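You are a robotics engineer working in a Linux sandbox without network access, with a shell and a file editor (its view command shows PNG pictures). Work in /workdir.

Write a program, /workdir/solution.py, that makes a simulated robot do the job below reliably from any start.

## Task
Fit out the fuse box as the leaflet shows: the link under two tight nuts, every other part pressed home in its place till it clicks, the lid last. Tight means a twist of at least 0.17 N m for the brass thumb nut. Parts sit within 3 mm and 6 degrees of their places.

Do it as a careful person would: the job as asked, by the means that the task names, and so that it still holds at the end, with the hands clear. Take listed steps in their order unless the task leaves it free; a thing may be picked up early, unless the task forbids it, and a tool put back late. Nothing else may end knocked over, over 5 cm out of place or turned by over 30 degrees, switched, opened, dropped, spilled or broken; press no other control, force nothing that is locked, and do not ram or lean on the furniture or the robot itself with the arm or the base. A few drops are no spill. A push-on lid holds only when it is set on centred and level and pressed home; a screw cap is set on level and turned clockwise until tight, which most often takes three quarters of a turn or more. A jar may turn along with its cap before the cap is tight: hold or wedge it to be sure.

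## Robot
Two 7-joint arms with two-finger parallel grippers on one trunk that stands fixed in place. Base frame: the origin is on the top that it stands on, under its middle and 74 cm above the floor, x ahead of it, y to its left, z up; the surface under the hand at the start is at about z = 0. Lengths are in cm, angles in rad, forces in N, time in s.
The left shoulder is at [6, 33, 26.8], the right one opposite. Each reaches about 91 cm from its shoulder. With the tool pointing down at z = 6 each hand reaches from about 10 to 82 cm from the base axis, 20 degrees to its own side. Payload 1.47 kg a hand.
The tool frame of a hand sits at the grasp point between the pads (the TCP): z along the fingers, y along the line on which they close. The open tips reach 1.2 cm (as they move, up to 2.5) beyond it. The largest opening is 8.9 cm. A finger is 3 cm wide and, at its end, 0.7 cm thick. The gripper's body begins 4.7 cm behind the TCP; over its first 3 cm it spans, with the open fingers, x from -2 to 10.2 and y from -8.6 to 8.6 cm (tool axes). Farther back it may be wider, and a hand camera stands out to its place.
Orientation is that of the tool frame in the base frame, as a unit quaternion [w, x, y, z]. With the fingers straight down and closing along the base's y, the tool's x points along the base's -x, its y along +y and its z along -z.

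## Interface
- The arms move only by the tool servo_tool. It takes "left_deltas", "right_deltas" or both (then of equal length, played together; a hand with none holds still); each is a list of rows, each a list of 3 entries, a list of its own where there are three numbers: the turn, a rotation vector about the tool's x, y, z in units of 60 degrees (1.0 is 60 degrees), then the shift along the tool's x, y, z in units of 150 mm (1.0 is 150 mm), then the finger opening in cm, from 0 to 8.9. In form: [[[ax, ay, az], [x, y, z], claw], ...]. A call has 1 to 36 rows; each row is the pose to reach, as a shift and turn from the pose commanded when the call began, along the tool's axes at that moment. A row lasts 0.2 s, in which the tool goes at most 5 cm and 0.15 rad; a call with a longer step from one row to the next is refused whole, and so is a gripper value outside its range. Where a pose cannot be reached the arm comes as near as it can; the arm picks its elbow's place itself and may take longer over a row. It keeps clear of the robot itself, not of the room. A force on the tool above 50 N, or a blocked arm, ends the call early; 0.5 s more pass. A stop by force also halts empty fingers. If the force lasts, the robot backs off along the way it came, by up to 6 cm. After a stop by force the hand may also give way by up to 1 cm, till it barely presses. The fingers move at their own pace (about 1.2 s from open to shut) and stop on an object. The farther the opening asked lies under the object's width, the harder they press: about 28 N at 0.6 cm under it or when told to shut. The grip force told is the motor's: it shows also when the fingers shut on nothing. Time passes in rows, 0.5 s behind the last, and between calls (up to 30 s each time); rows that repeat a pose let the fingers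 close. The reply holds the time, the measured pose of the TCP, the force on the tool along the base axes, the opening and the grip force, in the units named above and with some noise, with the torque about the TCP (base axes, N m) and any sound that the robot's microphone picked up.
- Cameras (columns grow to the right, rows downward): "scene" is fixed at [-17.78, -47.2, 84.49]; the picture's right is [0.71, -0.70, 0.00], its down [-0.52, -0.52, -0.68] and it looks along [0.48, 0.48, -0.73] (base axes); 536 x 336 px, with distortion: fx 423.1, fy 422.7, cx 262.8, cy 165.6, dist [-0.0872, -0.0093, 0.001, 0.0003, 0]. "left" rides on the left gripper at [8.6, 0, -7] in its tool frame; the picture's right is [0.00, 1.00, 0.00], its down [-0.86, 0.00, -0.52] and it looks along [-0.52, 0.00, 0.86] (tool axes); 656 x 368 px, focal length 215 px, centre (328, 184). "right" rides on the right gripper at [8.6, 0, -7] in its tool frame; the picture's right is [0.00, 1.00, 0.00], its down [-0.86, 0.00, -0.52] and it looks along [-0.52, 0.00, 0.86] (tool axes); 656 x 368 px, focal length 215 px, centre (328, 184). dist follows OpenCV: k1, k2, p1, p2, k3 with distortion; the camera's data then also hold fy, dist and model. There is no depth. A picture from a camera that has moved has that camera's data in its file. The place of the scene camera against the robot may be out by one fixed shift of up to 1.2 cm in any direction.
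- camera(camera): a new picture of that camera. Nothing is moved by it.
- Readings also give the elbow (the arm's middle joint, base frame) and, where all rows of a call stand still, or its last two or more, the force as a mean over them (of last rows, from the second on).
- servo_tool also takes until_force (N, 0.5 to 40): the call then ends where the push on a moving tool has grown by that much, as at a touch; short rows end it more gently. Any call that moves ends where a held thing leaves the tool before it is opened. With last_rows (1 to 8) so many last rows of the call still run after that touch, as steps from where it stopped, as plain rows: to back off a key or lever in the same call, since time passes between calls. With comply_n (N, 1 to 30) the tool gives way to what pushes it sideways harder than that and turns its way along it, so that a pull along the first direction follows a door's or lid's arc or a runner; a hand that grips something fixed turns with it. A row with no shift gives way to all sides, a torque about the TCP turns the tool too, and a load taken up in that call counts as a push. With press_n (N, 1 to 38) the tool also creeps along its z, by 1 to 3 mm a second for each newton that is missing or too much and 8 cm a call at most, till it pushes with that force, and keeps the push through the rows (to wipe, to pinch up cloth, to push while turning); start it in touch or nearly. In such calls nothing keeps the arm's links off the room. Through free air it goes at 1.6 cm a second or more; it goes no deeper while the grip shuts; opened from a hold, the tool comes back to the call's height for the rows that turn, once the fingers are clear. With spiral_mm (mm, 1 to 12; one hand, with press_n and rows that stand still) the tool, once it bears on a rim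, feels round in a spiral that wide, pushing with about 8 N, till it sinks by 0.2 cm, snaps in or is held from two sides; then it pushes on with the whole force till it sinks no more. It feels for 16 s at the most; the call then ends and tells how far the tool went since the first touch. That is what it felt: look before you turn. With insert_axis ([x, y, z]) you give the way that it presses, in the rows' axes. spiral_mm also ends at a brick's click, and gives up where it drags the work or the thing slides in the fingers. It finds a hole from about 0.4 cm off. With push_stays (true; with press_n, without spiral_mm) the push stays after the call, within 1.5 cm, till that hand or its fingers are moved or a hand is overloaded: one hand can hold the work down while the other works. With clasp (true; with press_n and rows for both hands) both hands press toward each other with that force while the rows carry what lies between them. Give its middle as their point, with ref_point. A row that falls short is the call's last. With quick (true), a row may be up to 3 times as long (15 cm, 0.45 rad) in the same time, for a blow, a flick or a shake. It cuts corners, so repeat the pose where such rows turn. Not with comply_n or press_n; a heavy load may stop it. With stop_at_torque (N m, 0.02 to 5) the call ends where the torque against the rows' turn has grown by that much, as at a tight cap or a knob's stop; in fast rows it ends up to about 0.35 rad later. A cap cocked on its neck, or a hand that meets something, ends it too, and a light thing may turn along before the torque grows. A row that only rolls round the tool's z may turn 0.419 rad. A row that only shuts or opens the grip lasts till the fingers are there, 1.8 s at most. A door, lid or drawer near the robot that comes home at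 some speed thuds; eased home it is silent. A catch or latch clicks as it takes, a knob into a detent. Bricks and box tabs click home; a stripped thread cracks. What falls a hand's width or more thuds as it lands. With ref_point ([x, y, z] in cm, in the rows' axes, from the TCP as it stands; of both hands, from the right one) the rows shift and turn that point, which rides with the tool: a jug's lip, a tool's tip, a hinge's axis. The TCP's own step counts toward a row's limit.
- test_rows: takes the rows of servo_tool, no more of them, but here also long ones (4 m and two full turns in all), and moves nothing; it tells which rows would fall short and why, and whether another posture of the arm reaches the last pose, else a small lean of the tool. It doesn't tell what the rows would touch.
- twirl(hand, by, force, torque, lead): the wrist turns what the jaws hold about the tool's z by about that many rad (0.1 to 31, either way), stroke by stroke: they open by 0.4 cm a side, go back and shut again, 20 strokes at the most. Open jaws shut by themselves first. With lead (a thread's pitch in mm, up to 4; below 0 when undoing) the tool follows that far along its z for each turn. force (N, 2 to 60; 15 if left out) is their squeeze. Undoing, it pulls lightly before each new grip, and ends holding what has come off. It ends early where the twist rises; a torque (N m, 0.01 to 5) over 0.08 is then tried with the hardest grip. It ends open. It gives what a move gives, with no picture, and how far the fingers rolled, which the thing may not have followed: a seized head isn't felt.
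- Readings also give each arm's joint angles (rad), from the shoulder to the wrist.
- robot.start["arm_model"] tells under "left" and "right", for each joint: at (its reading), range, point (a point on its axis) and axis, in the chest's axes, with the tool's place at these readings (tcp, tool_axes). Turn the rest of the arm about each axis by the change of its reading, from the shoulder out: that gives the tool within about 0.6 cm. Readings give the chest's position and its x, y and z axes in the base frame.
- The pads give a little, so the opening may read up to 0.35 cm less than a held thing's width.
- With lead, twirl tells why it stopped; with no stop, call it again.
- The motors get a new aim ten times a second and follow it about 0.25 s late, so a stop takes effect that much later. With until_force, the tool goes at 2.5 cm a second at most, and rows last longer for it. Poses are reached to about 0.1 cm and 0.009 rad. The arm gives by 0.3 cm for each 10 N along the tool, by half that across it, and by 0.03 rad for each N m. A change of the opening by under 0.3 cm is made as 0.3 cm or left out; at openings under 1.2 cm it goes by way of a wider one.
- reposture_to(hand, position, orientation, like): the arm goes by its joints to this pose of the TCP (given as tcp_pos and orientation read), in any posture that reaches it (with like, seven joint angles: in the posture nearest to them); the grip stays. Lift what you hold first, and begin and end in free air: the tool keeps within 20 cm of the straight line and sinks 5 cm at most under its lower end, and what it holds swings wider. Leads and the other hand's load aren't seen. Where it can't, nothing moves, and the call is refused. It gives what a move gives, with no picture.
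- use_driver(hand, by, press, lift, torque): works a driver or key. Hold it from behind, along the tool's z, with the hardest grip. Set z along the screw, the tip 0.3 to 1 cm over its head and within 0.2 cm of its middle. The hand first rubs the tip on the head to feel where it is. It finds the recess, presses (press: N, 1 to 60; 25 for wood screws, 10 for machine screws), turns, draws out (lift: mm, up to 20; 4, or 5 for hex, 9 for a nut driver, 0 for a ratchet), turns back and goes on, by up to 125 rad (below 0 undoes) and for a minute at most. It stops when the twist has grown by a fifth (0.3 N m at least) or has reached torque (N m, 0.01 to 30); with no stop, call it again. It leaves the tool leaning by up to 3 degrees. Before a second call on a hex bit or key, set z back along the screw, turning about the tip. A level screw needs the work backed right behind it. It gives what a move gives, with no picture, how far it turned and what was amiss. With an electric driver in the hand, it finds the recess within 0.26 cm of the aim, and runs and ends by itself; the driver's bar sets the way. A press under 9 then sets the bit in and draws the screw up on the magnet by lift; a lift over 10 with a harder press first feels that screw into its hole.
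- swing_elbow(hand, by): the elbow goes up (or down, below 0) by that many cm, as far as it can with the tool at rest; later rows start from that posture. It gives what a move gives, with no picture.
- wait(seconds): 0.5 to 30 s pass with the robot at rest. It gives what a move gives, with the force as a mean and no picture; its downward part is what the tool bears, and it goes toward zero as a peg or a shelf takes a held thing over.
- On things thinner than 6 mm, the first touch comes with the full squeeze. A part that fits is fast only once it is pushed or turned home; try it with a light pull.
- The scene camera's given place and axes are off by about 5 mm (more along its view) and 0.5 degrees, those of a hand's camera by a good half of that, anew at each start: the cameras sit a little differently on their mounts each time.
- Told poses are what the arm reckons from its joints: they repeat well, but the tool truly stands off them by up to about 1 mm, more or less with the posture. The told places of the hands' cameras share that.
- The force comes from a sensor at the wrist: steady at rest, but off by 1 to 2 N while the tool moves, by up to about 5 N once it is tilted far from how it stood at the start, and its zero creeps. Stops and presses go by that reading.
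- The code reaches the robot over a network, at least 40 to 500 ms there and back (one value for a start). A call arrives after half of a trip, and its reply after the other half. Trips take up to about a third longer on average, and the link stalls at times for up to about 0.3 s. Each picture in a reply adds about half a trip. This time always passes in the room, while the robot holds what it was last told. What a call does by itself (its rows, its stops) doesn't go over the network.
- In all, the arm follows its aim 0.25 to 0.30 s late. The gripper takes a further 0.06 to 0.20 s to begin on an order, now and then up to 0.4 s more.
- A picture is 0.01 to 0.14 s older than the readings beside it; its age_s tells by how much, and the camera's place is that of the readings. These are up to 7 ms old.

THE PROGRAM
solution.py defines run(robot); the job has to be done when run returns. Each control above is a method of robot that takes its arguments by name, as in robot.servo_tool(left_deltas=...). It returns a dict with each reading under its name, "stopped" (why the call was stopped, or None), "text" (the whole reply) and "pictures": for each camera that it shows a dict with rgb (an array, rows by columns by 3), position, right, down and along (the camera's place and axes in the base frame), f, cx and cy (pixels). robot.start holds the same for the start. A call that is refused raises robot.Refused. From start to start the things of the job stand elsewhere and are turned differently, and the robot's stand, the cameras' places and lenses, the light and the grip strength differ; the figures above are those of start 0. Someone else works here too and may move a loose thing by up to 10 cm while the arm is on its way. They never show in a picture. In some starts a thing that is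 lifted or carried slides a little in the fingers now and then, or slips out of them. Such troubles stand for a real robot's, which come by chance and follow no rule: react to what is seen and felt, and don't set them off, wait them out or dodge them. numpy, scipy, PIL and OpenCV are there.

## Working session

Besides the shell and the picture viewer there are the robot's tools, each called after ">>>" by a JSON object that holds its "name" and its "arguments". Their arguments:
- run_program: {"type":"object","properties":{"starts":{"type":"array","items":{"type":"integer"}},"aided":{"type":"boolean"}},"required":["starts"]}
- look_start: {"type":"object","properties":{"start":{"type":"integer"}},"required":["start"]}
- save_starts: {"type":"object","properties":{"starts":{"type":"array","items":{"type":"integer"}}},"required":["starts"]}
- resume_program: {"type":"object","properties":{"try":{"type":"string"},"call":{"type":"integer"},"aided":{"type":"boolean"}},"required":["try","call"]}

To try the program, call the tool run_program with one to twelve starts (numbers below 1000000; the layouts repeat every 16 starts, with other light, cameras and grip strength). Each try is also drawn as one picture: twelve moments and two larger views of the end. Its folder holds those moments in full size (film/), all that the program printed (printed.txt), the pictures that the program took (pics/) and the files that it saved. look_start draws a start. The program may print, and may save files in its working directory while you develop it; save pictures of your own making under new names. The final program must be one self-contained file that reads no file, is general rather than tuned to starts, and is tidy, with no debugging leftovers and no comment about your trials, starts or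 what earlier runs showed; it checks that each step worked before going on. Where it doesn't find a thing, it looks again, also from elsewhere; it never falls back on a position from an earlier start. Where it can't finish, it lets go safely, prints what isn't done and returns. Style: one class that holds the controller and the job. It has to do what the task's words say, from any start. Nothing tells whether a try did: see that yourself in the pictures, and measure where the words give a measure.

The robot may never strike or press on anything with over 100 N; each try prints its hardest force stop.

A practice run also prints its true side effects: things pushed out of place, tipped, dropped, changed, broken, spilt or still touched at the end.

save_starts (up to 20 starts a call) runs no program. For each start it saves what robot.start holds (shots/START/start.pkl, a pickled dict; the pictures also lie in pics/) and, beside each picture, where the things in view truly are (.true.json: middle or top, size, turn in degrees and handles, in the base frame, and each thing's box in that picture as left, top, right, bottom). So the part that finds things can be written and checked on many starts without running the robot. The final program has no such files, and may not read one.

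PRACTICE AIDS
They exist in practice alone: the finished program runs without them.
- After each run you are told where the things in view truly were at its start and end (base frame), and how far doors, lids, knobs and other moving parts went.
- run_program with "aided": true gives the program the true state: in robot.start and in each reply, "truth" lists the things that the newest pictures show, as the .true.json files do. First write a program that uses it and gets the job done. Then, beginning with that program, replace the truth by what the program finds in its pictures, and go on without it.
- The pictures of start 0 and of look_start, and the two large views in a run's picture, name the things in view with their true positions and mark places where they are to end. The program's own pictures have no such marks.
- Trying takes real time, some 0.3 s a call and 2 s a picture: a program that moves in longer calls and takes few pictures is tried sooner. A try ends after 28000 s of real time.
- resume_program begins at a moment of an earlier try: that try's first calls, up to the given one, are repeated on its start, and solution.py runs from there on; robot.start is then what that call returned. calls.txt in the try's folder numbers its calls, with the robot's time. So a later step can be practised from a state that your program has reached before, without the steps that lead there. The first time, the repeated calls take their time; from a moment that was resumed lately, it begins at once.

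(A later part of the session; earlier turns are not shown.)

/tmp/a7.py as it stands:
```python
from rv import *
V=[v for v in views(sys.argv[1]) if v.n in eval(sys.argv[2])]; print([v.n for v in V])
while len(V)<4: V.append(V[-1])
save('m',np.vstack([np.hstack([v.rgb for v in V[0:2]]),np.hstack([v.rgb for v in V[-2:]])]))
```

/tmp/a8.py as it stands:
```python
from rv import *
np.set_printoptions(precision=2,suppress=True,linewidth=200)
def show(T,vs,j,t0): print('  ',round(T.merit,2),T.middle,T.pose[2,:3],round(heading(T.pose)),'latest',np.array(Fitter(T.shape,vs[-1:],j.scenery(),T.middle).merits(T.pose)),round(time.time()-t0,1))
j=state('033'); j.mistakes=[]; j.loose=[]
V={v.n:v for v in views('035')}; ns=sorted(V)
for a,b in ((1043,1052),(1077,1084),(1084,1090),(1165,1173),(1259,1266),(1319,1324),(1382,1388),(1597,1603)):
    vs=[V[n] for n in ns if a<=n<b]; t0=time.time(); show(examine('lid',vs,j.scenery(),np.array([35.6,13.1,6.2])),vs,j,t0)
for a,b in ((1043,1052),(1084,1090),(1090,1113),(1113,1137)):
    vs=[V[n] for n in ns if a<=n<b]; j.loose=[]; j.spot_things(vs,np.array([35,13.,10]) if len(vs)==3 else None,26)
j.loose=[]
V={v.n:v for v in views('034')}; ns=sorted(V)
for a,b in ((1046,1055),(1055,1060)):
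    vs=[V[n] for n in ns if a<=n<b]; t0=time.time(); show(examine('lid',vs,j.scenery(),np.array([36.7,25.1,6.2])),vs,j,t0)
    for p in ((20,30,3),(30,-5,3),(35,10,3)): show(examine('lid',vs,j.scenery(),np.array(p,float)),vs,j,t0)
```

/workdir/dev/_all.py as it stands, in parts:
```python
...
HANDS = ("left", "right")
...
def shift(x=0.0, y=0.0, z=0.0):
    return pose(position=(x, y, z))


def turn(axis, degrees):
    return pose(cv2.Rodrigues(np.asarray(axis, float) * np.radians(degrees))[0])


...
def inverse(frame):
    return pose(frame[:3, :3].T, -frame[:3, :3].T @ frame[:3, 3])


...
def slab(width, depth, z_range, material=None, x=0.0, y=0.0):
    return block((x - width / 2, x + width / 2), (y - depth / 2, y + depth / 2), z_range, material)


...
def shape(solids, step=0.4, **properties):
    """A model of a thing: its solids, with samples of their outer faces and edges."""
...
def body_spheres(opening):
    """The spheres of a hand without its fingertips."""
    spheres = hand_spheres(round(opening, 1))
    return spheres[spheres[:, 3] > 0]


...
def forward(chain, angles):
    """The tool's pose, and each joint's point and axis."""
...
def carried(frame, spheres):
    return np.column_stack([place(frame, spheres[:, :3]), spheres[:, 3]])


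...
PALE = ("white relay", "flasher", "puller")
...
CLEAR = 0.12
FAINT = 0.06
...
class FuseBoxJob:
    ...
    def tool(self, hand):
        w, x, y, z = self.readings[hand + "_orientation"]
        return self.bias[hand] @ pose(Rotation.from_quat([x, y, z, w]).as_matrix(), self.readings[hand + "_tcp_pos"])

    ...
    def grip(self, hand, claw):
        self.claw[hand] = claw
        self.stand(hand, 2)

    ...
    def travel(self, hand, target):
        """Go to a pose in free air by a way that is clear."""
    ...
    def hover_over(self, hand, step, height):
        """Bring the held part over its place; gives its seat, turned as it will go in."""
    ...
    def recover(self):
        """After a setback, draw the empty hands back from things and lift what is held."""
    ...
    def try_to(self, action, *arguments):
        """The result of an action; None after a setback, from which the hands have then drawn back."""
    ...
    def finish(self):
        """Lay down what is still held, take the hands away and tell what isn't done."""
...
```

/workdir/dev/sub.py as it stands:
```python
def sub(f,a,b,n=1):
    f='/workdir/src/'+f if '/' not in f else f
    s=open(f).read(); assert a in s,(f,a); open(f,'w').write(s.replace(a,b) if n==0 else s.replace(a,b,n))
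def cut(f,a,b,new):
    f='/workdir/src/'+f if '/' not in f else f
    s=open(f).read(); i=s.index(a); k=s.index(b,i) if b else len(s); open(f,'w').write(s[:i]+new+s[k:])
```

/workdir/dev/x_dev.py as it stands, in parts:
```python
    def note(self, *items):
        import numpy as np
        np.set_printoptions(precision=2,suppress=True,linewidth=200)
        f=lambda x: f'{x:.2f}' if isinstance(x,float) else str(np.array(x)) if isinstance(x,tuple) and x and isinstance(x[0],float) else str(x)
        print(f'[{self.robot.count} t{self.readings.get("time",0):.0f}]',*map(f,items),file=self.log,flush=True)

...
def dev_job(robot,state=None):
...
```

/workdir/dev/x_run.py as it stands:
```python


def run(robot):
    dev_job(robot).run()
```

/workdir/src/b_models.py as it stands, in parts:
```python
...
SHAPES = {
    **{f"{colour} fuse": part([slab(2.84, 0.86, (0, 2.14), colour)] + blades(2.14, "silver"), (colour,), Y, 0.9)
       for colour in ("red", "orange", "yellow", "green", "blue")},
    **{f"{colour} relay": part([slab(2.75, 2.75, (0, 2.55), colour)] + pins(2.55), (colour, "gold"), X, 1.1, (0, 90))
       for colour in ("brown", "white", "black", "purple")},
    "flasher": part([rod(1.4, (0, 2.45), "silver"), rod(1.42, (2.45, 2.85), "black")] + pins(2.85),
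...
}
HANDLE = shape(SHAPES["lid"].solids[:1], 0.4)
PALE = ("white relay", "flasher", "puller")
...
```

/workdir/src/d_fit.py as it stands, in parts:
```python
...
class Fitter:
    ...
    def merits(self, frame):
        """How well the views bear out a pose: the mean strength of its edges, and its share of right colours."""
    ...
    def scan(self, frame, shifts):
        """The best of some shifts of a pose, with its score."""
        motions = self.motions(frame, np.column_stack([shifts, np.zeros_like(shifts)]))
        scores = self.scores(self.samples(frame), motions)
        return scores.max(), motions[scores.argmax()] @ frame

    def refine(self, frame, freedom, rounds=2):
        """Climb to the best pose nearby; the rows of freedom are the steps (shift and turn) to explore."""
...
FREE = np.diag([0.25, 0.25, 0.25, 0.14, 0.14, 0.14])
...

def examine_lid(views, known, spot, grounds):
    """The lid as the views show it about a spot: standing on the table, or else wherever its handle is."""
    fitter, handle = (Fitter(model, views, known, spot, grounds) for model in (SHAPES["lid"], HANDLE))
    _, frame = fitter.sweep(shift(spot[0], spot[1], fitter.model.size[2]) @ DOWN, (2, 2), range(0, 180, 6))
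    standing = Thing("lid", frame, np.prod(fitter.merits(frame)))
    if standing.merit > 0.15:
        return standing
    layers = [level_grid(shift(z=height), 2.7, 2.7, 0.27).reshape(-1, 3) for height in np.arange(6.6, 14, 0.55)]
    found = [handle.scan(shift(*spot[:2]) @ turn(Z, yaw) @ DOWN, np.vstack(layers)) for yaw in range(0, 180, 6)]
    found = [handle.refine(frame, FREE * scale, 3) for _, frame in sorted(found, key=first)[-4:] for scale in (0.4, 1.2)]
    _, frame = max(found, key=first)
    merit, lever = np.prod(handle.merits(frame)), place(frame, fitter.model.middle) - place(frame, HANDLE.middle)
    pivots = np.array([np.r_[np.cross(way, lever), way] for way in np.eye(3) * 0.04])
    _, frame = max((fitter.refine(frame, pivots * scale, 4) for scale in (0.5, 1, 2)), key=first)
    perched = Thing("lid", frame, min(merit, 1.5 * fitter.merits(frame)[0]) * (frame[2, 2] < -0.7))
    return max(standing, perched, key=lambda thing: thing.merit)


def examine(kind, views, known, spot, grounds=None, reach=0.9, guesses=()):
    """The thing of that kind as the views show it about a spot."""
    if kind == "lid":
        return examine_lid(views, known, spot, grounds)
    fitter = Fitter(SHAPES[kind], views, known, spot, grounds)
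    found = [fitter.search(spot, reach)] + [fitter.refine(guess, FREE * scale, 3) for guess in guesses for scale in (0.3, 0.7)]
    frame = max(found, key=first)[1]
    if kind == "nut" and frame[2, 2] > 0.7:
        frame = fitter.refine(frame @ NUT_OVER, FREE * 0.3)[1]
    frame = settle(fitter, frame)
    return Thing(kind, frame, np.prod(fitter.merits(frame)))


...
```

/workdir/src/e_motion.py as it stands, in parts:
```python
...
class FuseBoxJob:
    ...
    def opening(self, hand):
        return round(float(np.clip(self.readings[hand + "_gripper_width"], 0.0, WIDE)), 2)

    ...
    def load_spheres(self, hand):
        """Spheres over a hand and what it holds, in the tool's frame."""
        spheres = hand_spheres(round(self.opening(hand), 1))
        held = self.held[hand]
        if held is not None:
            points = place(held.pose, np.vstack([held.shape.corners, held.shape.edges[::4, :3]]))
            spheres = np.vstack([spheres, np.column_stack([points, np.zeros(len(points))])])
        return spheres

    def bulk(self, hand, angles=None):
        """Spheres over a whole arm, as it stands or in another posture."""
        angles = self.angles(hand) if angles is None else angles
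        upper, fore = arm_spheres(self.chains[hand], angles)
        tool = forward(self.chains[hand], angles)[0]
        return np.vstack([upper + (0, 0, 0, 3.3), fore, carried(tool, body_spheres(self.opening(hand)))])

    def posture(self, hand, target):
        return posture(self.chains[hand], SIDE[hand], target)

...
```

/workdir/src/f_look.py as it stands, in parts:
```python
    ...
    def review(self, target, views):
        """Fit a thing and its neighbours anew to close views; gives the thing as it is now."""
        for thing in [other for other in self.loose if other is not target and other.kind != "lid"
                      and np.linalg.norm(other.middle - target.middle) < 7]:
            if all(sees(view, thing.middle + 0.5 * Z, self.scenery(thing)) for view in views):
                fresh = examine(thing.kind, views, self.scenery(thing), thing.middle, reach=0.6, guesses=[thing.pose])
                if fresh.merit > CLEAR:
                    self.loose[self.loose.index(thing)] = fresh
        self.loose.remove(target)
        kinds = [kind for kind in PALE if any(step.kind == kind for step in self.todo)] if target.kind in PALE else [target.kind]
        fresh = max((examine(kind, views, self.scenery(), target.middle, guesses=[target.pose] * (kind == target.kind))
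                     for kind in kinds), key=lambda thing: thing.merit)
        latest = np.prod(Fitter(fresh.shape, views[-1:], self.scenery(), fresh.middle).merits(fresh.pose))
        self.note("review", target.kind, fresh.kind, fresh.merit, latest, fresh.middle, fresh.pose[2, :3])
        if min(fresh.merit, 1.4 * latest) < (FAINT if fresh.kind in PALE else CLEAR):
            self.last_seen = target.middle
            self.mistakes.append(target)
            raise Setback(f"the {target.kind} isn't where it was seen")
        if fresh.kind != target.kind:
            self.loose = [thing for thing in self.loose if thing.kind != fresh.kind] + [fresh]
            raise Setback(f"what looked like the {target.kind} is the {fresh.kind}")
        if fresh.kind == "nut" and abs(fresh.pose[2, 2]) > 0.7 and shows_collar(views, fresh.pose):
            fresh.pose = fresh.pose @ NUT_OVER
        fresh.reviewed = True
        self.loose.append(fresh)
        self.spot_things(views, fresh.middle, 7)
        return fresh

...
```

View /workdir/v/m.png

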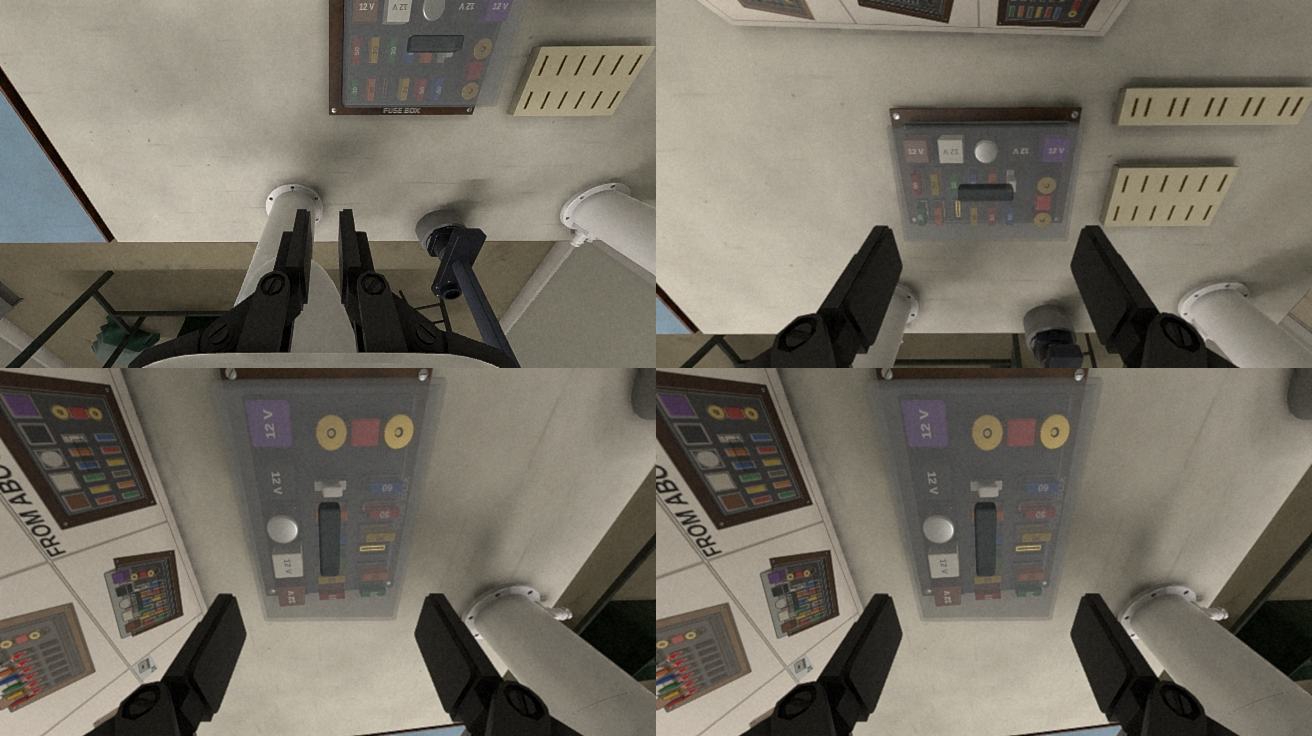

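```bash
cd /workdir && cat > /tmp/e1.py <<'EOF'
from sub import *
sub('b_models.py','HANDLE = shape(SHAPES["lid"].solids[:1], 0.4)','HANDLE = shape([slab(1.44, 5.9, (0, 1.7))], 0.4)') if 'HANDLE = shape(SHAPES' in open('/workdir/src/b_models.py').read() else None
sub('d_fit.py','''def examine_lid(views, known, spot, grounds):''','''def examine_lid(views, known, spot, grounds, guesses):''')
sub('d_fit.py','''    found = [handle.refine(frame, FREE * scale, 3) for _, frame in sorted(found, key=first)[-4:] for scale in (0.4, 1.2)]
    _, frame = max(found, key=first)
    merit, lever = np.prod(handle.merits(frame)), place''','''    guesses = [*guesses, *(frame for _, frame in sorted(found, key=first)[-4:])]
    _, frame = max((handle.refine(frame, FREE * scale, 3) for frame in guesses for scale in (0.4, 1.2)), key=first)
    merit, lever = handle.merits(frame)[0], place''')
sub('d_fit.py','return examine_lid(views, known, spot, grounds)','return examine_lid(views, known, spot, grounds, guesses)')
EOF
./py /tmp/e1.py; ./mk; grep -n "HANDLE =" src/*; ./py /tmp/a8.py
```

```text
2217 solution.py
src/b_models.py:70:HANDLE = shape([slab(1.44, 5.9, (0, 1.7))], 0.4)
   0.04 [33.49  8.54  3.1 ] [ 0.28  0.38 -0.88] 178 latest [0.03 0.43] 4.3
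   0.04 [35.17 12.59  3.3 ] [-0.  0. -1.] 1 latest [0.08 0.49] 2.9
   0.05 [33.46  9.51  2.76] [ 0.24 -0.02 -0.97] 180 latest [0.1  0.44] 4.4
   0.03 [32.84 11.87  2.19] [-0.22 -0.15 -0.96] 177 latest [0.01 0.63] 2.9
   0.08 [33.48  9.88  3.09] [-0.14 -0.02 -0.99] -180 latest [0.02 0.67] 2.9
   0.04 [33.37 10.95  2.66] [-0.18  0.03 -0.98] -176 latest [0.02 0.65] 2.8
   0.06 [33.81 10.63  2.69] [-0.08  0.05 -1.  ] -178 latest [0.06 0.42] 3.0
   0.03 [35.18 12.61  3.3 ] [-0.  0. -1.] 0 latest [0.07 0.47] 2.9
spotted [('lid', [35.6, 13.1, 6.2], np.float64(0.28))] missing 0
spotted [('lid', [35.6, 13.1, 6.2], np.float64(0.27))] missing 0
spotted [('lid', [35.7, 13.1, 6.3], np.float64(0.27))] missing 0
spotted [('lid', [35.6, 13.1, 6.2], np.float64(0.3))] missing 0
   0.3 [36.74 25.11  6.43] [ 0.01 -0.32 -0.95] -14 latest [0.2  0.76] 3.2
   0.0 [17.31 29.23  7.63] [-0.09  0.16 -0.98] 81 latest [0.01 0.64] 6.2
   0.07 [30.01 -3.92  5.89] [-0.05  0.1  -0.99] 87 latest [0.05 0.5 ] 11.5
   0.03 [32.61  7.56  2.44] [-0.14 -0.01 -0.99] -178 latest [0.02 0.38] 15.5
   0.26 [36.86 25.09  6.69] [ 0.    0.33 -0.94] 167 latest [0.14 0.77] 2.2
   0.0 [16.27 33.33 11.33] [-0.46  0.45 -0.76] 137 latest [0.01 0.76] 4.5
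   0.05 [32.96 -6.11  3.82] [-0.14  0.   -0.99] 85 latest [0. 0.] 8.0
   0.03 [31.9   7.8   3.22] [-0.38  0.05 -0.92] 167 latest [0.   0.43] 10.8
```

```bash
cd /workdir && cat > /tmp/e1.py <<'EOF'
from sub import *
sub('d_fit.py','np.arange(6.6, 14, 0.55)]','np.arange(-4.4, 3, 0.55)]')
sub('d_fit.py','handle.scan(shift(*spot[:2]) @ turn','handle.scan(shift(*spot[:2], 11) @ turn')
EOF
./py /tmp/e1.py; ./mk; ./py /tmp/a8.py
```

```text
2217 solution.py
   0.28 [35.62 13.06  6.23] [ 0.11  0.   -0.99] 0 latest [0.2  0.46] 5.2
   0.22 [35.67 13.09  6.22] [ 0.08 -0.01 -1.  ] 0 latest [0.13 0.58] 3.3
   0.27 [35.6  13.09  6.27] [ 0.11 -0.   -0.99] 0 latest [0.23 0.54] 5.1
   0.19 [35.76 13.04  6.49] [ 0.08 -0.01 -1.  ] 0 latest [0.12 0.58] 3.2
   0.19 [35.63 13.09  6.25] [ 0.11  0.01 -0.99] 0 latest [0.09 0.62] 3.2
   0.22 [35.71 13.02  6.41] [ 0.09 -0.01 -1.  ] 0 latest [0.15 0.7 ] 3.3
   0.19 [35.77 13.05  6.5 ] [ 0.08  0.   -1.  ] 0 latest [0.1  0.51] 3.5
   0.21 [35.72 13.03  6.46] [ 0.08 -0.01 -1.  ] 0 latest [0.14 0.58] 3.2
spotted [('lid', [35.6, 13.1, 6.2], np.float64(0.28))] missing 0
spotted [('lid', [35.6, 12.1, 6.2], np.float64(0.15))] missing 0
spotted [('lid', [35.7, 13.1, 6.3], np.float64(0.27))] missing 0
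spotted [('lid', [35.6, 13.1, 6.2], np.float64(0.3))] missing 0
   0.3 [36.74 25.12  6.42] [-0.01  0.32 -0.95] 166 latest [0.2  0.76] 4.2
   0.0 [17.31 29.23  7.63] [-0.09  0.16 -0.98] 81 latest [0.01 0.64] 7.3
   0.07 [30.   -3.92  5.9 ] [-0.05  0.1  -0.99] 87 latest [0.05 0.5 ] 12.7
   0.11 [36.66 11.19  4.99] [-0.    0.03 -1.  ] 89 latest [0.05 0.32] 17.8
   0.26 [36.86 25.09  6.7 ] [ 0.    0.33 -0.94] 167 latest [0.14 0.77] 2.6
   0.0 [16.27 33.33 11.33] [-0.46  0.45 -0.76] 137 latest [0.01 0.76] 5.2
   0.06 [32.58 -2.35  4.77] [ 0.2   0.11 -0.97] 83 latest [0. 0.] 9.1
   0.05 [33.75  7.46  5.65] [-0.    0.3  -0.95] 79 latest [0.01 0.37] 12.6
```

```bash
cd /workdir && cat > /tmp/e1.py <<'EOF'
from sub import *
sub('f_look.py','(FAINT if fresh.kind in PALE else CLEAR)','(FAINT if fresh.kind in (*PALE, "lid") else CLEAR)')
EOF
./py /tmp/e1.py; cat > dev/x_exp.py <<'EOF'
def run(robot):
    j=dev_job(robot,'/workdir/runs/032_start78/state_1018.pkl')
    step=j.todo[0]
    def drop(DROP):
        hand=[h for h in HANDS if j.held[h]][0]
        j.hover_over(hand,step,5)
        j.travel(hand,shift(*DROP[:3])@j.box@step.seat@turn(Z,DROP[3])@inverse(j.held[hand].pose))
        j.held[hand]=None; j.grip(hand,4); j.last_seen=j.tool(hand)[:3,3]; j.note('DROPPED',DROP); j.recover()
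    for DROP in ((0.4,0.3,5,3),(-3,-14,7,-30),(-6,2,7,60),(0,0,5,0),(8,-3,7,10)):
        for _ in range(4):
            if any(j.held.values()): break
            j.try_to(j.advance,step)
        if not any(j.held.values()): j.note('GIVEN UP'); return
        j.try_to(drop,DROP)
    for _ in range(5):
        if j.try_to(j.advance,step): break
    j.finish()
EOF
./mk dev/x_dev.py dev/x_exp.py
```

```text
2298 solution.py
```

>>> {"name": "resume_program", "arguments": {"try": "032_start78", "call": 1018, "aided": true}}

```text
start 78: the program ran to its end; ended at 2931 s after 256 calls; force stops 0; side effects: none; picture: runs/036_start78/film.png
truly, at the start (base frame, cm): copper link middle [21.2, 51.5, 0.8], turned -149.0 degrees; brass thumb nut middle [48.2, 20.6, 0.8], turned 4.0 degrees; brass thumb nut middle [19.9, 16.8, 0.8], turned -56.0 degrees; brown relay middle [46.6, 7.4, 1.4], turned 73.0 degrees; white relay middle [14.7, -22.9, 1.4], turned -18.0 degrees; round flasher middle [40.1, -7.8, 1.4], turned -21.0 degrees; black relay middle [54.4, -15.4, 1.4], turned 155.0 degrees; purple relay middle [15.4, -13.6, 1.4], turned -11.0 degrees; red fuse middle [20.0, -6.3, 0.5], turned -159.0 degrees; yellow fuse middle [25.4, -1.6, 0.5], turned 93.0 degrees; green fuse middle [50.9, -6.1, 0.5], turned -136.0 degrees; blue fuse middle [26.1, 9.5, 1.3], turned -177.0 degrees; orange fuse middle [31.1, -29.2, 0.5], turned -133.0 degrees; green fuse middle [29.5, -2.9, 0.5], turned -32.0 degrees; orange fuse middle [20.8, -28.4, 0.5], turned -43.0 degrees; yellow fuse middle [15.4, 9.1, 0.5], turned 144.0 degrees
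truly, at the end (base frame, cm): copper link middle [32.9, 5.6, 5.4], turned -90.0 degrees; brass thumb nut middle [35.4, 5.6, 5.6], turned 93.0 degrees; brass thumb nut middle [30.4, 5.6, 5.6], turned -153.0 degrees; brown relay middle [39.8, 21.0, 4.4], turned -90.0 degrees; white relay middle [39.8, 17.0, 4.4], turned 90.0 degrees; round flasher middle [39.7, 13.0, 4.5], turned 92.0 degrees; black relay middle [39.8, 9.0, 4.4], turned 90.0 degrees; purple relay middle [39.8, 5.0, 4.4], turned -90.0 degrees; red fuse middle [30.4, 12.2, 4.1], turned -90.0 degrees; yellow fuse middle [30.5, 14.6, 4.1], turned -90.0 degrees; green fuse middle [35.3, 17.0, 4.1], turned -90.0 degrees; blue fuse middle [30.5, 9.8, 4.1], turned -90.0 degrees; orange fuse middle [35.3, 12.2, 4.1], turned -90.0 degrees; green fuse middle [30.5, 21.8, 4.1], turned -90.0 degrees; orange fuse middle [30.5, 19.4, 4.1], turned -90.0 degrees; yellow fuse middle [35.3, 19.4, 4.1], turned -90.0 degrees
```

```bash
cd /workdir && W=170 ./lg 036 78
```

```text
[1027 t2292] review lid lid 0.21 0.23 [38.85 38.74 3.3 ] [-0. 0. -1.]
[1027 t2292] grasp lid left set 0.19 3.84 [38.85 38.74 7.65] [ 0. 0. -1.]
[1040 t2315] held lid 138.73 126.59 [0.11 0.69] [ 0.15 0.01 -0.13] [ 0. 0.62 -0. ] ('err', [-0.64, 0.29, -6.85], 0)
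[1042 t2320] DROPPED [0.4 0.3 5. 3. ]
[1051 t2333] spotted [] missing 1
[1077 t2410] spotted [('lid', [35.8, 13.0, 6.2], np.float64(0.27))] missing 0
[1084 t2454] review lid lid 0.25 0.09 [35.89 12.97 6.37] [ 0.09 -0.01 -1. ]
[1084 t2454] grasp lid left set 0.43 3.84 [36.27 13.02 10.7 ] [-0.09 -0.01 -1. ]
[1097 t2478] held lid 195.61 158.13 [0.17 0.71] [0.02 0. 0.16] [-0. -0.67 -0. ] ('err', [-0.84, 0.3, -6.58], 0)
[1099 t2482] STOPPED reposture_to stopped (left hand): the held thing left the tool
[1099 t2484] SETBACK the lid has left the left hand
[1113 t2516] spotted [] missing 1
[1138 t2565] spotted [('lid', [46.6, 4.1, 6.3], np.float64(0.27))] missing 0
[1145 t2588] review lid lid 0.21 0.08 [46.67 4.03 6.26] [ 0.46 0.01 -0.89]
[1145 t2588] grasp lid left set 1.48 2.04 [48.68 3.9 10.11] [-0.46 0.03 -0.89]
[1158 t2616] held lid 135.48 106.33 [0.17 0.67] [-0.2 0.05 0.06] [ 0. 0.01 -0. ] ('err', [-1.04, 0.36, -6.62], 0)
[1160 t2619] STOPPED reposture_to stopped (left hand): the held thing left the tool
[1160 t2622] SETBACK the lid has left the left hand
[1171 t2640] spotted [] missing 1
[1196 t2696] spotted [] missing 1
[1196 t2696] SETBACK no lid is to be seen
[1224 t2772] spotted [] missing 1
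[1224 t2772] SETBACK no lid is to be seen
[1251 t2861] spotted [] missing 1
[1251 t2861] SETBACK no lid is to be seen
[1274 t2930] spotted [] missing 1
[1274 t2930] SETBACK no lid is to be seen
[1274 t2930] GIVEN UP
```

View /workdir/runs/036_start78/film.png

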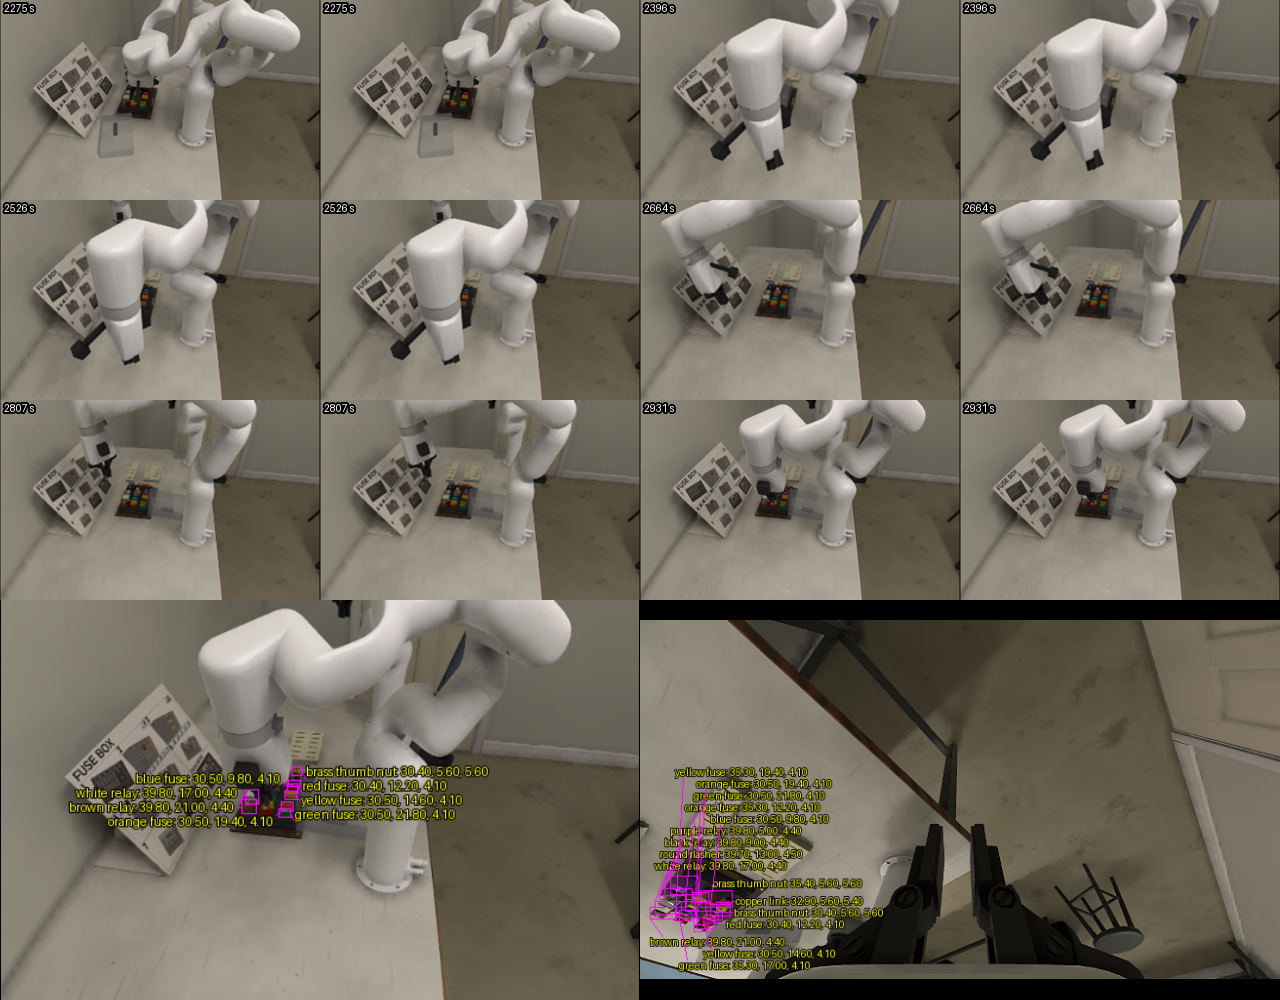

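```bash
cd /workdir && cat cl; ./cl 036 78 1092 1101; ./cl 036 78 1154 1162; ./py /tmp/a7.py 036 "range(1160,1175)"
```

```text
#!/usr/bin/env bash
# ./cl RUN START a b : calls in detail
cd /workdir; ./py dev/cl.py "$@"
[1165, 1168, 1171, 1174]Traceback (most recent call last):
  File "/workdir/dev/cl.py", line 5, in <module>
    cs=unpickle_all(rundir(r)+'/calls.pkl'); j=state(r)
                                               ~~~~~^^^
  File "/workdir/dev/rv.py", line 20, in state
    fs=sorted(glob.glob(rundir(r)+'/state_*.pkl')); f=fs[-1] if n is None else [f for f in fs if int(f[-8:-4])<=n][-1]
                                                      ~~^^^^
IndexError: list index out of range
Traceback (most recent call last):
  File "/workdir/dev/cl.py", line 5, in <module>
    cs=unpickle_all(rundir(r)+'/calls.pkl'); j=state(r)
                                               ~~~~~^^^
  File "/workdir/dev/rv.py", line 20, in state
    fs=sorted(glob.glob(rundir(r)+'/state_*.pkl')); f=fs[-1] if n is None else [f for f in fs if int(f[-8:-4])<=n][-1]
                                                      ~~^^^^
IndexError: list index out of range
```

View /workdir/v/m.png

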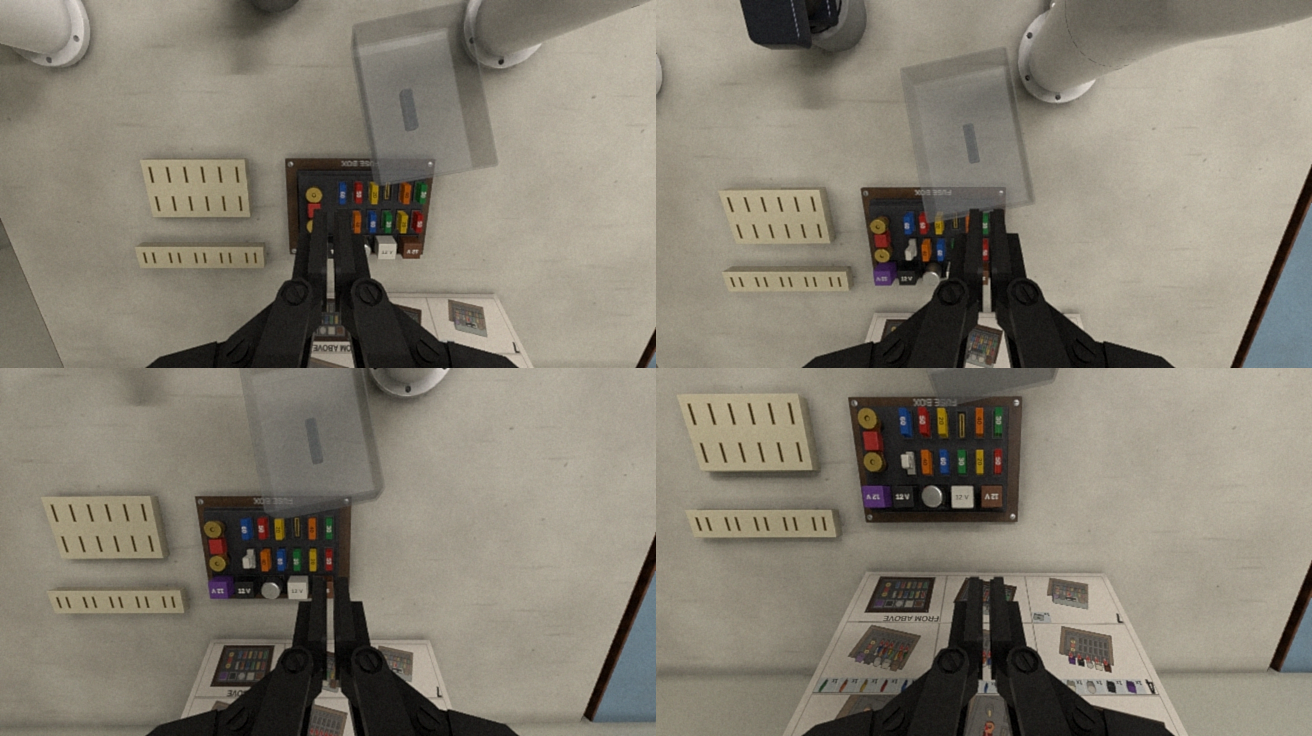

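```bash
cd /workdir && cp runs/032_start78/state_1018.pkl runs/036_start78/ && ./cl 036 78 1092 1101; ./cl 036 78 1154 1162
```

```text
1092 servo l 2 [35.05 13.01 15.17] [ 0.  0. -1.] q  op 1.6 F [ 1.5 -1.  -1.4]   
1093 repos r 0 [ 46.26 -31.69  27.74] [ 0.18 -0.2  -0.96] q  op 1.6 F [-0.5 -0.7 -0.3]   
1094 repos r 0 [20.35  6.88 26.27] [ 0.42  0.24 -0.88] q  op 1.6 F [ 0.5 -1.1 -0.6]   
1095 servo r 3 [23.26  8.63 20.17] [ 0.41  0.25 -0.88] q  op 1.6 F [ 0.  -1.2 -0.7]   
1098 servo l 2 [34.97 12.98 18.21] [ 0.  0. -1.] q  op 1.6 F [ 1.4 -0.7 -1.5]   
1099 repos l 0 [31.9  -0.84 29.37] [ 0.02  0.   -1.  ] q  op 0.32 F [ 1.4 -0.7  0.1] thud stopped (left hand): the held  
1100 repos l 0 [46.02 36.05 29.84] [ 0.    0.01 -1.  ] q  op 0.32 F [ 1.5 -1.1  0.2]   
1101 repos l 0 [24.02 65.9  29.94] [-0. -0. -1.] q  op 0.32 F [ 1.2 -1.   0.2]   
1154 repos r 0 [ 46.2  -31.59  27.61] [ 0.18 -0.2  -0.96] q  op 1.6 F [-0.5 -0.5 -0.6]   
1155 repos r 0 [20.27  6.97 26.15] [ 0.42  0.24 -0.87] q  op 1.6 F [-0.3 -0.7 -0.7]   
1156 servo r 3 [23.22  8.69 20.11] [ 0.42  0.24 -0.87] q  op 1.6 F [-0.3 -0.7 -0.9]   
1159 servo l 1 [35.03 13.04 18.11] [-0. -0. -1.] q  op 1.6 F [ 1.7 -0.8 -1.3]   
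1160 repos l 0 [30.18 14.7  28.16] [ 0.01  0.01 -1.  ] q  op 0.32 F [ 1.4 -1.1  0.2]  stopped (left hand): the held  
1161 servo r 2 [21.92  8.03 22.85] [ 0.42  0.25 -0.87] q  op 1.6 F [-0.1 -1.  -1.1]   
1162 repos r 0 [ 31.98 -23.99  28.01] [ 0.  0. -1.] q  op 1.6 F [-1.3 -0.3 -1. ]   
```

```bash
cd /workdir && cat > /tmp/e1.py <<'EOF'
from sub import *
sub('e_motion.py','np.column_stack([points, np.zeros(len(points))])','np.column_stack([points, np.full(len(points), 0.01)])')
sub('e_motion.py','''        tool = forward(self.chains[hand], angles)[0]
        return np.vstack([upper + (0, 0, 0, 3.3), fore, carried(tool, body_spheres(self.opening(hand)))])''',
'''        spheres = carried(forward(self.chains[hand], angles)[0], self.load_spheres(hand))
        return np.vstack([upper + (0, 0, 0, 3.3), fore, spheres[spheres[:, 3] > 0]])''')
sub('e_motion.py','"""Spheres over a whole arm, as it stands or in another posture."""','"""Spheres over a whole arm and its load, as it stands or in another posture."""')
EOF
./py /tmp/e1.py; sed -i 's/for DROP in ((0.4,0.3,5,3),/for DROP in (/; s/        j.hover_over(hand,step,5)/        j.hover_over(hand,step,5); j.park(OTHER[hand])/' dev/x_exp.py; ./mk dev/x_dev.py dev/x_exp.py
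```

```text
2298 solution.py
```

>>> {"name": "resume_program", "arguments": {"try": "032_start78", "call": 1018, "aided": true}}

```text
start 78: the program ran to its end; ended at 2856 s after 224 calls; force stops 0; side effects: none; picture: runs/037_start78/film.png
truly, at the start (base frame, cm): copper link middle [21.2, 51.5, 0.8], turned -149.0 degrees; brass thumb nut middle [48.2, 20.6, 0.8], turned 4.0 degrees; brass thumb nut middle [19.9, 16.8, 0.8], turned -56.0 degrees; brown relay middle [46.6, 7.4, 1.4], turned 73.0 degrees; white relay middle [14.7, -22.9, 1.4], turned -18.0 degrees; round flasher middle [40.1, -7.8, 1.4], turned -21.0 degrees; black relay middle [54.4, -15.4, 1.4], turned 155.0 degrees; purple relay middle [15.4, -13.6, 1.4], turned -11.0 degrees; red fuse middle [20.0, -6.3, 0.5], turned -159.0 degrees; yellow fuse middle [25.4, -1.6, 0.5], turned 93.0 degrees; green fuse middle [50.9, -6.1, 0.5], turned -136.0 degrees; blue fuse middle [26.1, 9.5, 1.3], turned -177.0 degrees; orange fuse middle [31.1, -29.2, 0.5], turned -133.0 degrees; green fuse middle [29.5, -2.9, 0.5], turned -32.0 degrees; orange fuse middle [20.8, -28.4, 0.5], turned -43.0 degrees; yellow fuse middle [15.4, 9.1, 0.5], turned 144.0 degrees
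truly, at the end (base frame, cm): copper link middle [32.9, 5.6, 5.4], turned -90.0 degrees; brass thumb nut middle [35.4, 5.6, 5.6], turned 91.0 degrees; brass thumb nut middle [30.4, 5.6, 5.6], turned -153.0 degrees; brown relay middle [39.8, 21.0, 4.4], turned -90.0 degrees; white relay middle [39.7, 17.0, 4.4], turned 90.0 degrees; round flasher middle [39.7, 13.0, 4.5], turned 92.0 degrees; black relay middle [39.8, 9.0, 4.4], turned 90.0 degrees; purple relay middle [39.8, 5.0, 4.4], turned -90.0 degrees; red fuse middle [30.5, 12.2, 4.1], turned -90.0 degrees; yellow fuse middle [30.5, 14.6, 4.1], turned -90.0 degrees; green fuse middle [35.3, 17.0, 4.1], turned -90.0 degrees; blue fuse middle [30.5, 9.8, 4.1], turned -90.0 degrees; orange fuse middle [35.3, 12.2, 4.1], turned -90.0 degrees; green fuse middle [30.5, 21.8, 4.1], turned -90.0 degrees; orange fuse middle [30.5, 19.4, 4.1], turned -90.0 degrees; blue fuse middle [35.3, 14.6, 4.1], turned -90.0 degrees
Not done: lid.
```

```bash
cd /workdir && cp runs/032_start78/state_1018.pkl runs/037_start78/; W=170 ./lg 037 78; ./py /tmp/a7.py 037 "range(1190,1245)"
```

```text
[1027 t2293] review lid lid 0.22 0.23 [38.83 38.76 3.3 ] [-0. 0. -1.]
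[1027 t2293] grasp lid left set 0.19 3.84 [38.83 38.76 7.65] [ 0. 0. -1.]
[1041 t2318] held lid 182.83 149.60 [0.15 0.71] [ 0.17 0.06 -0.1 ] [ 0. 0.52 -0. ] ('err', [-0.69, 0.29, -6.83], 0)
[1048 t2331] DROPPED (-3, -14, 7, -30)
[1057 t2349] spotted [('lid', [27.7, 3.4, 6.5], np.float64(0.27))] missing 0
[1066 t2370] review lid lid 0.23 0.12 [27.71 3.43 6.53] [-0.35 -0.1 -0.93]
[1066 t2370] grasp lid left set 0.59 3.84 [26.61 2.3 10.57] [ 0.25 0.26 -0.93]
[1078 t2395] held lid 111.63 58.40 [0.15 0.65] [ 0.12 0.02 -0.14] [-0. 0.1 -0. ] ('err', [-0.7, 0.29, -6.88], 0)
[1085 t2409] DROPPED (-6, 2, 7, 60)
[1093 t2416] spotted [('lid', [25.5, 18.8, 5.9], np.float64(0.27))] missing 0
[1099 t2437] review lid lid 0.23 0.12 [25.48 18.84 5.96] [ 0.41 0. -0.91]
[1099 t2437] grasp lid left set 3.86 3.84 [23.29 18.4 10.3 ] [ 0.48 0.26 -0.84]
[1112 t2466] held lid 141.49 116.31 [0.14 0.7 ] [ 0.17 -0.02 -0.07] [-0. -0.51 0. ] ('err', [-3.34, 0.21, -5.87], 0)
[1119 t2483] DROPPED (0, 0, 5, 0)
[1125 t2492] spotted [] missing 1
[1152 t2583] spotted [('lid', [34.9, 13.0, 5.8], np.float64(0.26))] missing 0
[1159 t2628] review lid lid 0.20 0.09 [35. 12.97 5.96] [-0. 0. -1.]
[1159 t2628] grasp lid left set 0.43 3.84 [35.02 12.97 10.3 ] [-0. -0. -1.]
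[1170 t2648] held lid 204.07 145.00 [0.14 0.73] [ 0.01 -0.05 0.23] [ 0. -0.3 -0. ] ('err', [-0.8, 0.23, -6.52], 0)
[1177 t2665] DROPPED (8, -3, 7, 10)
[1183 t2676] spotted [] missing 1
[1210 t2757] spotted [('lid', [45.7, 12.1, 6.2], np.float64(0.22))] missing 0
[1218 t2803] review lid lid 0.26 0.11 [45.75 12.1 6.16] [-0.45 0.01 -0.89]
[1218 t2803] grasp lid left set 0.44 3.84 [47.69 11.88 10.05] [-0.45 0.05 -0.89]
[1231 t2830] held lid 157.45 131.37 [0.11 0.69] [ 0.11 -0.06 0.14] [-0. -0.93 -0. ] ('err', [-0.7, 0.17, -6.57], 0)
[1234 t2838] gate 0.00
[1236 t2842] pressed -0.13 True
[1191, 1193, 1195, 1197, 1199, 1201, 1205, 1208, 1210, 1215, 1218, 1230, 1231]
```

View /workdir/v/m.png

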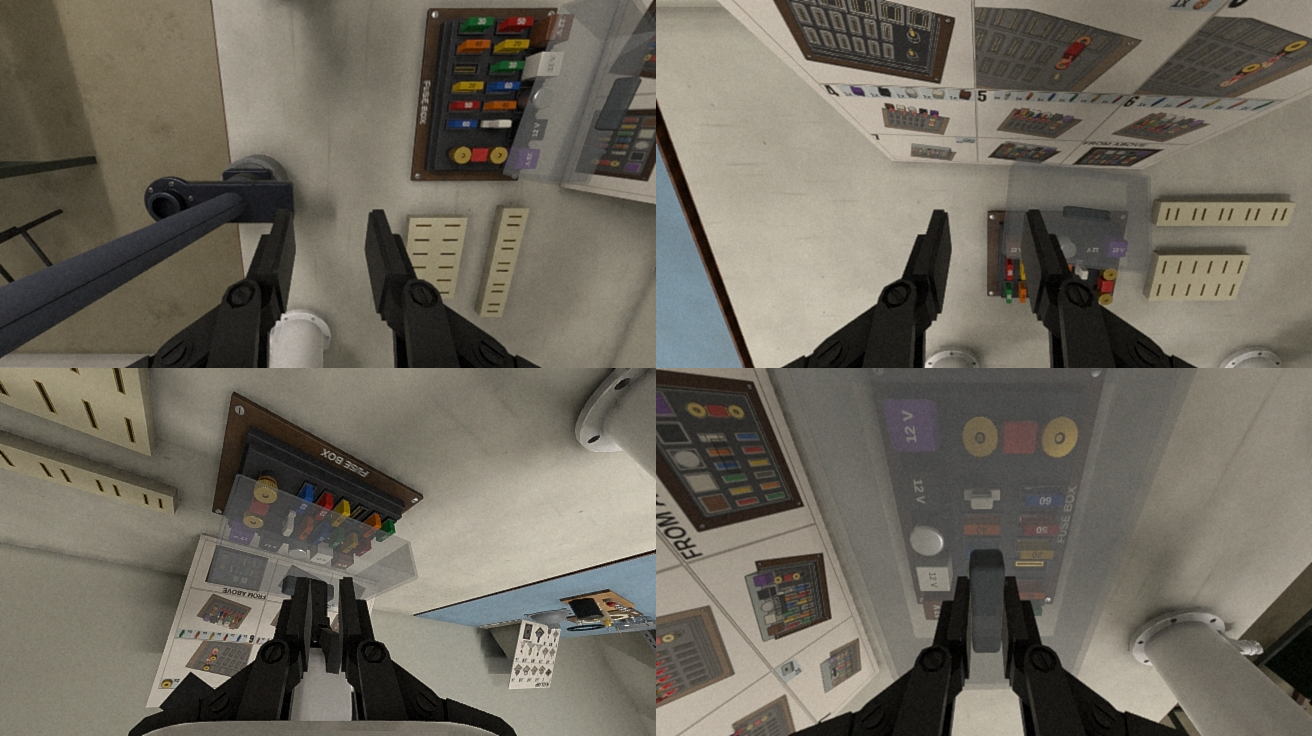

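```bash
cd /workdir && ./mk dev/x_dev.py dev/x_run.py
```

```text
2285 solution.py
```

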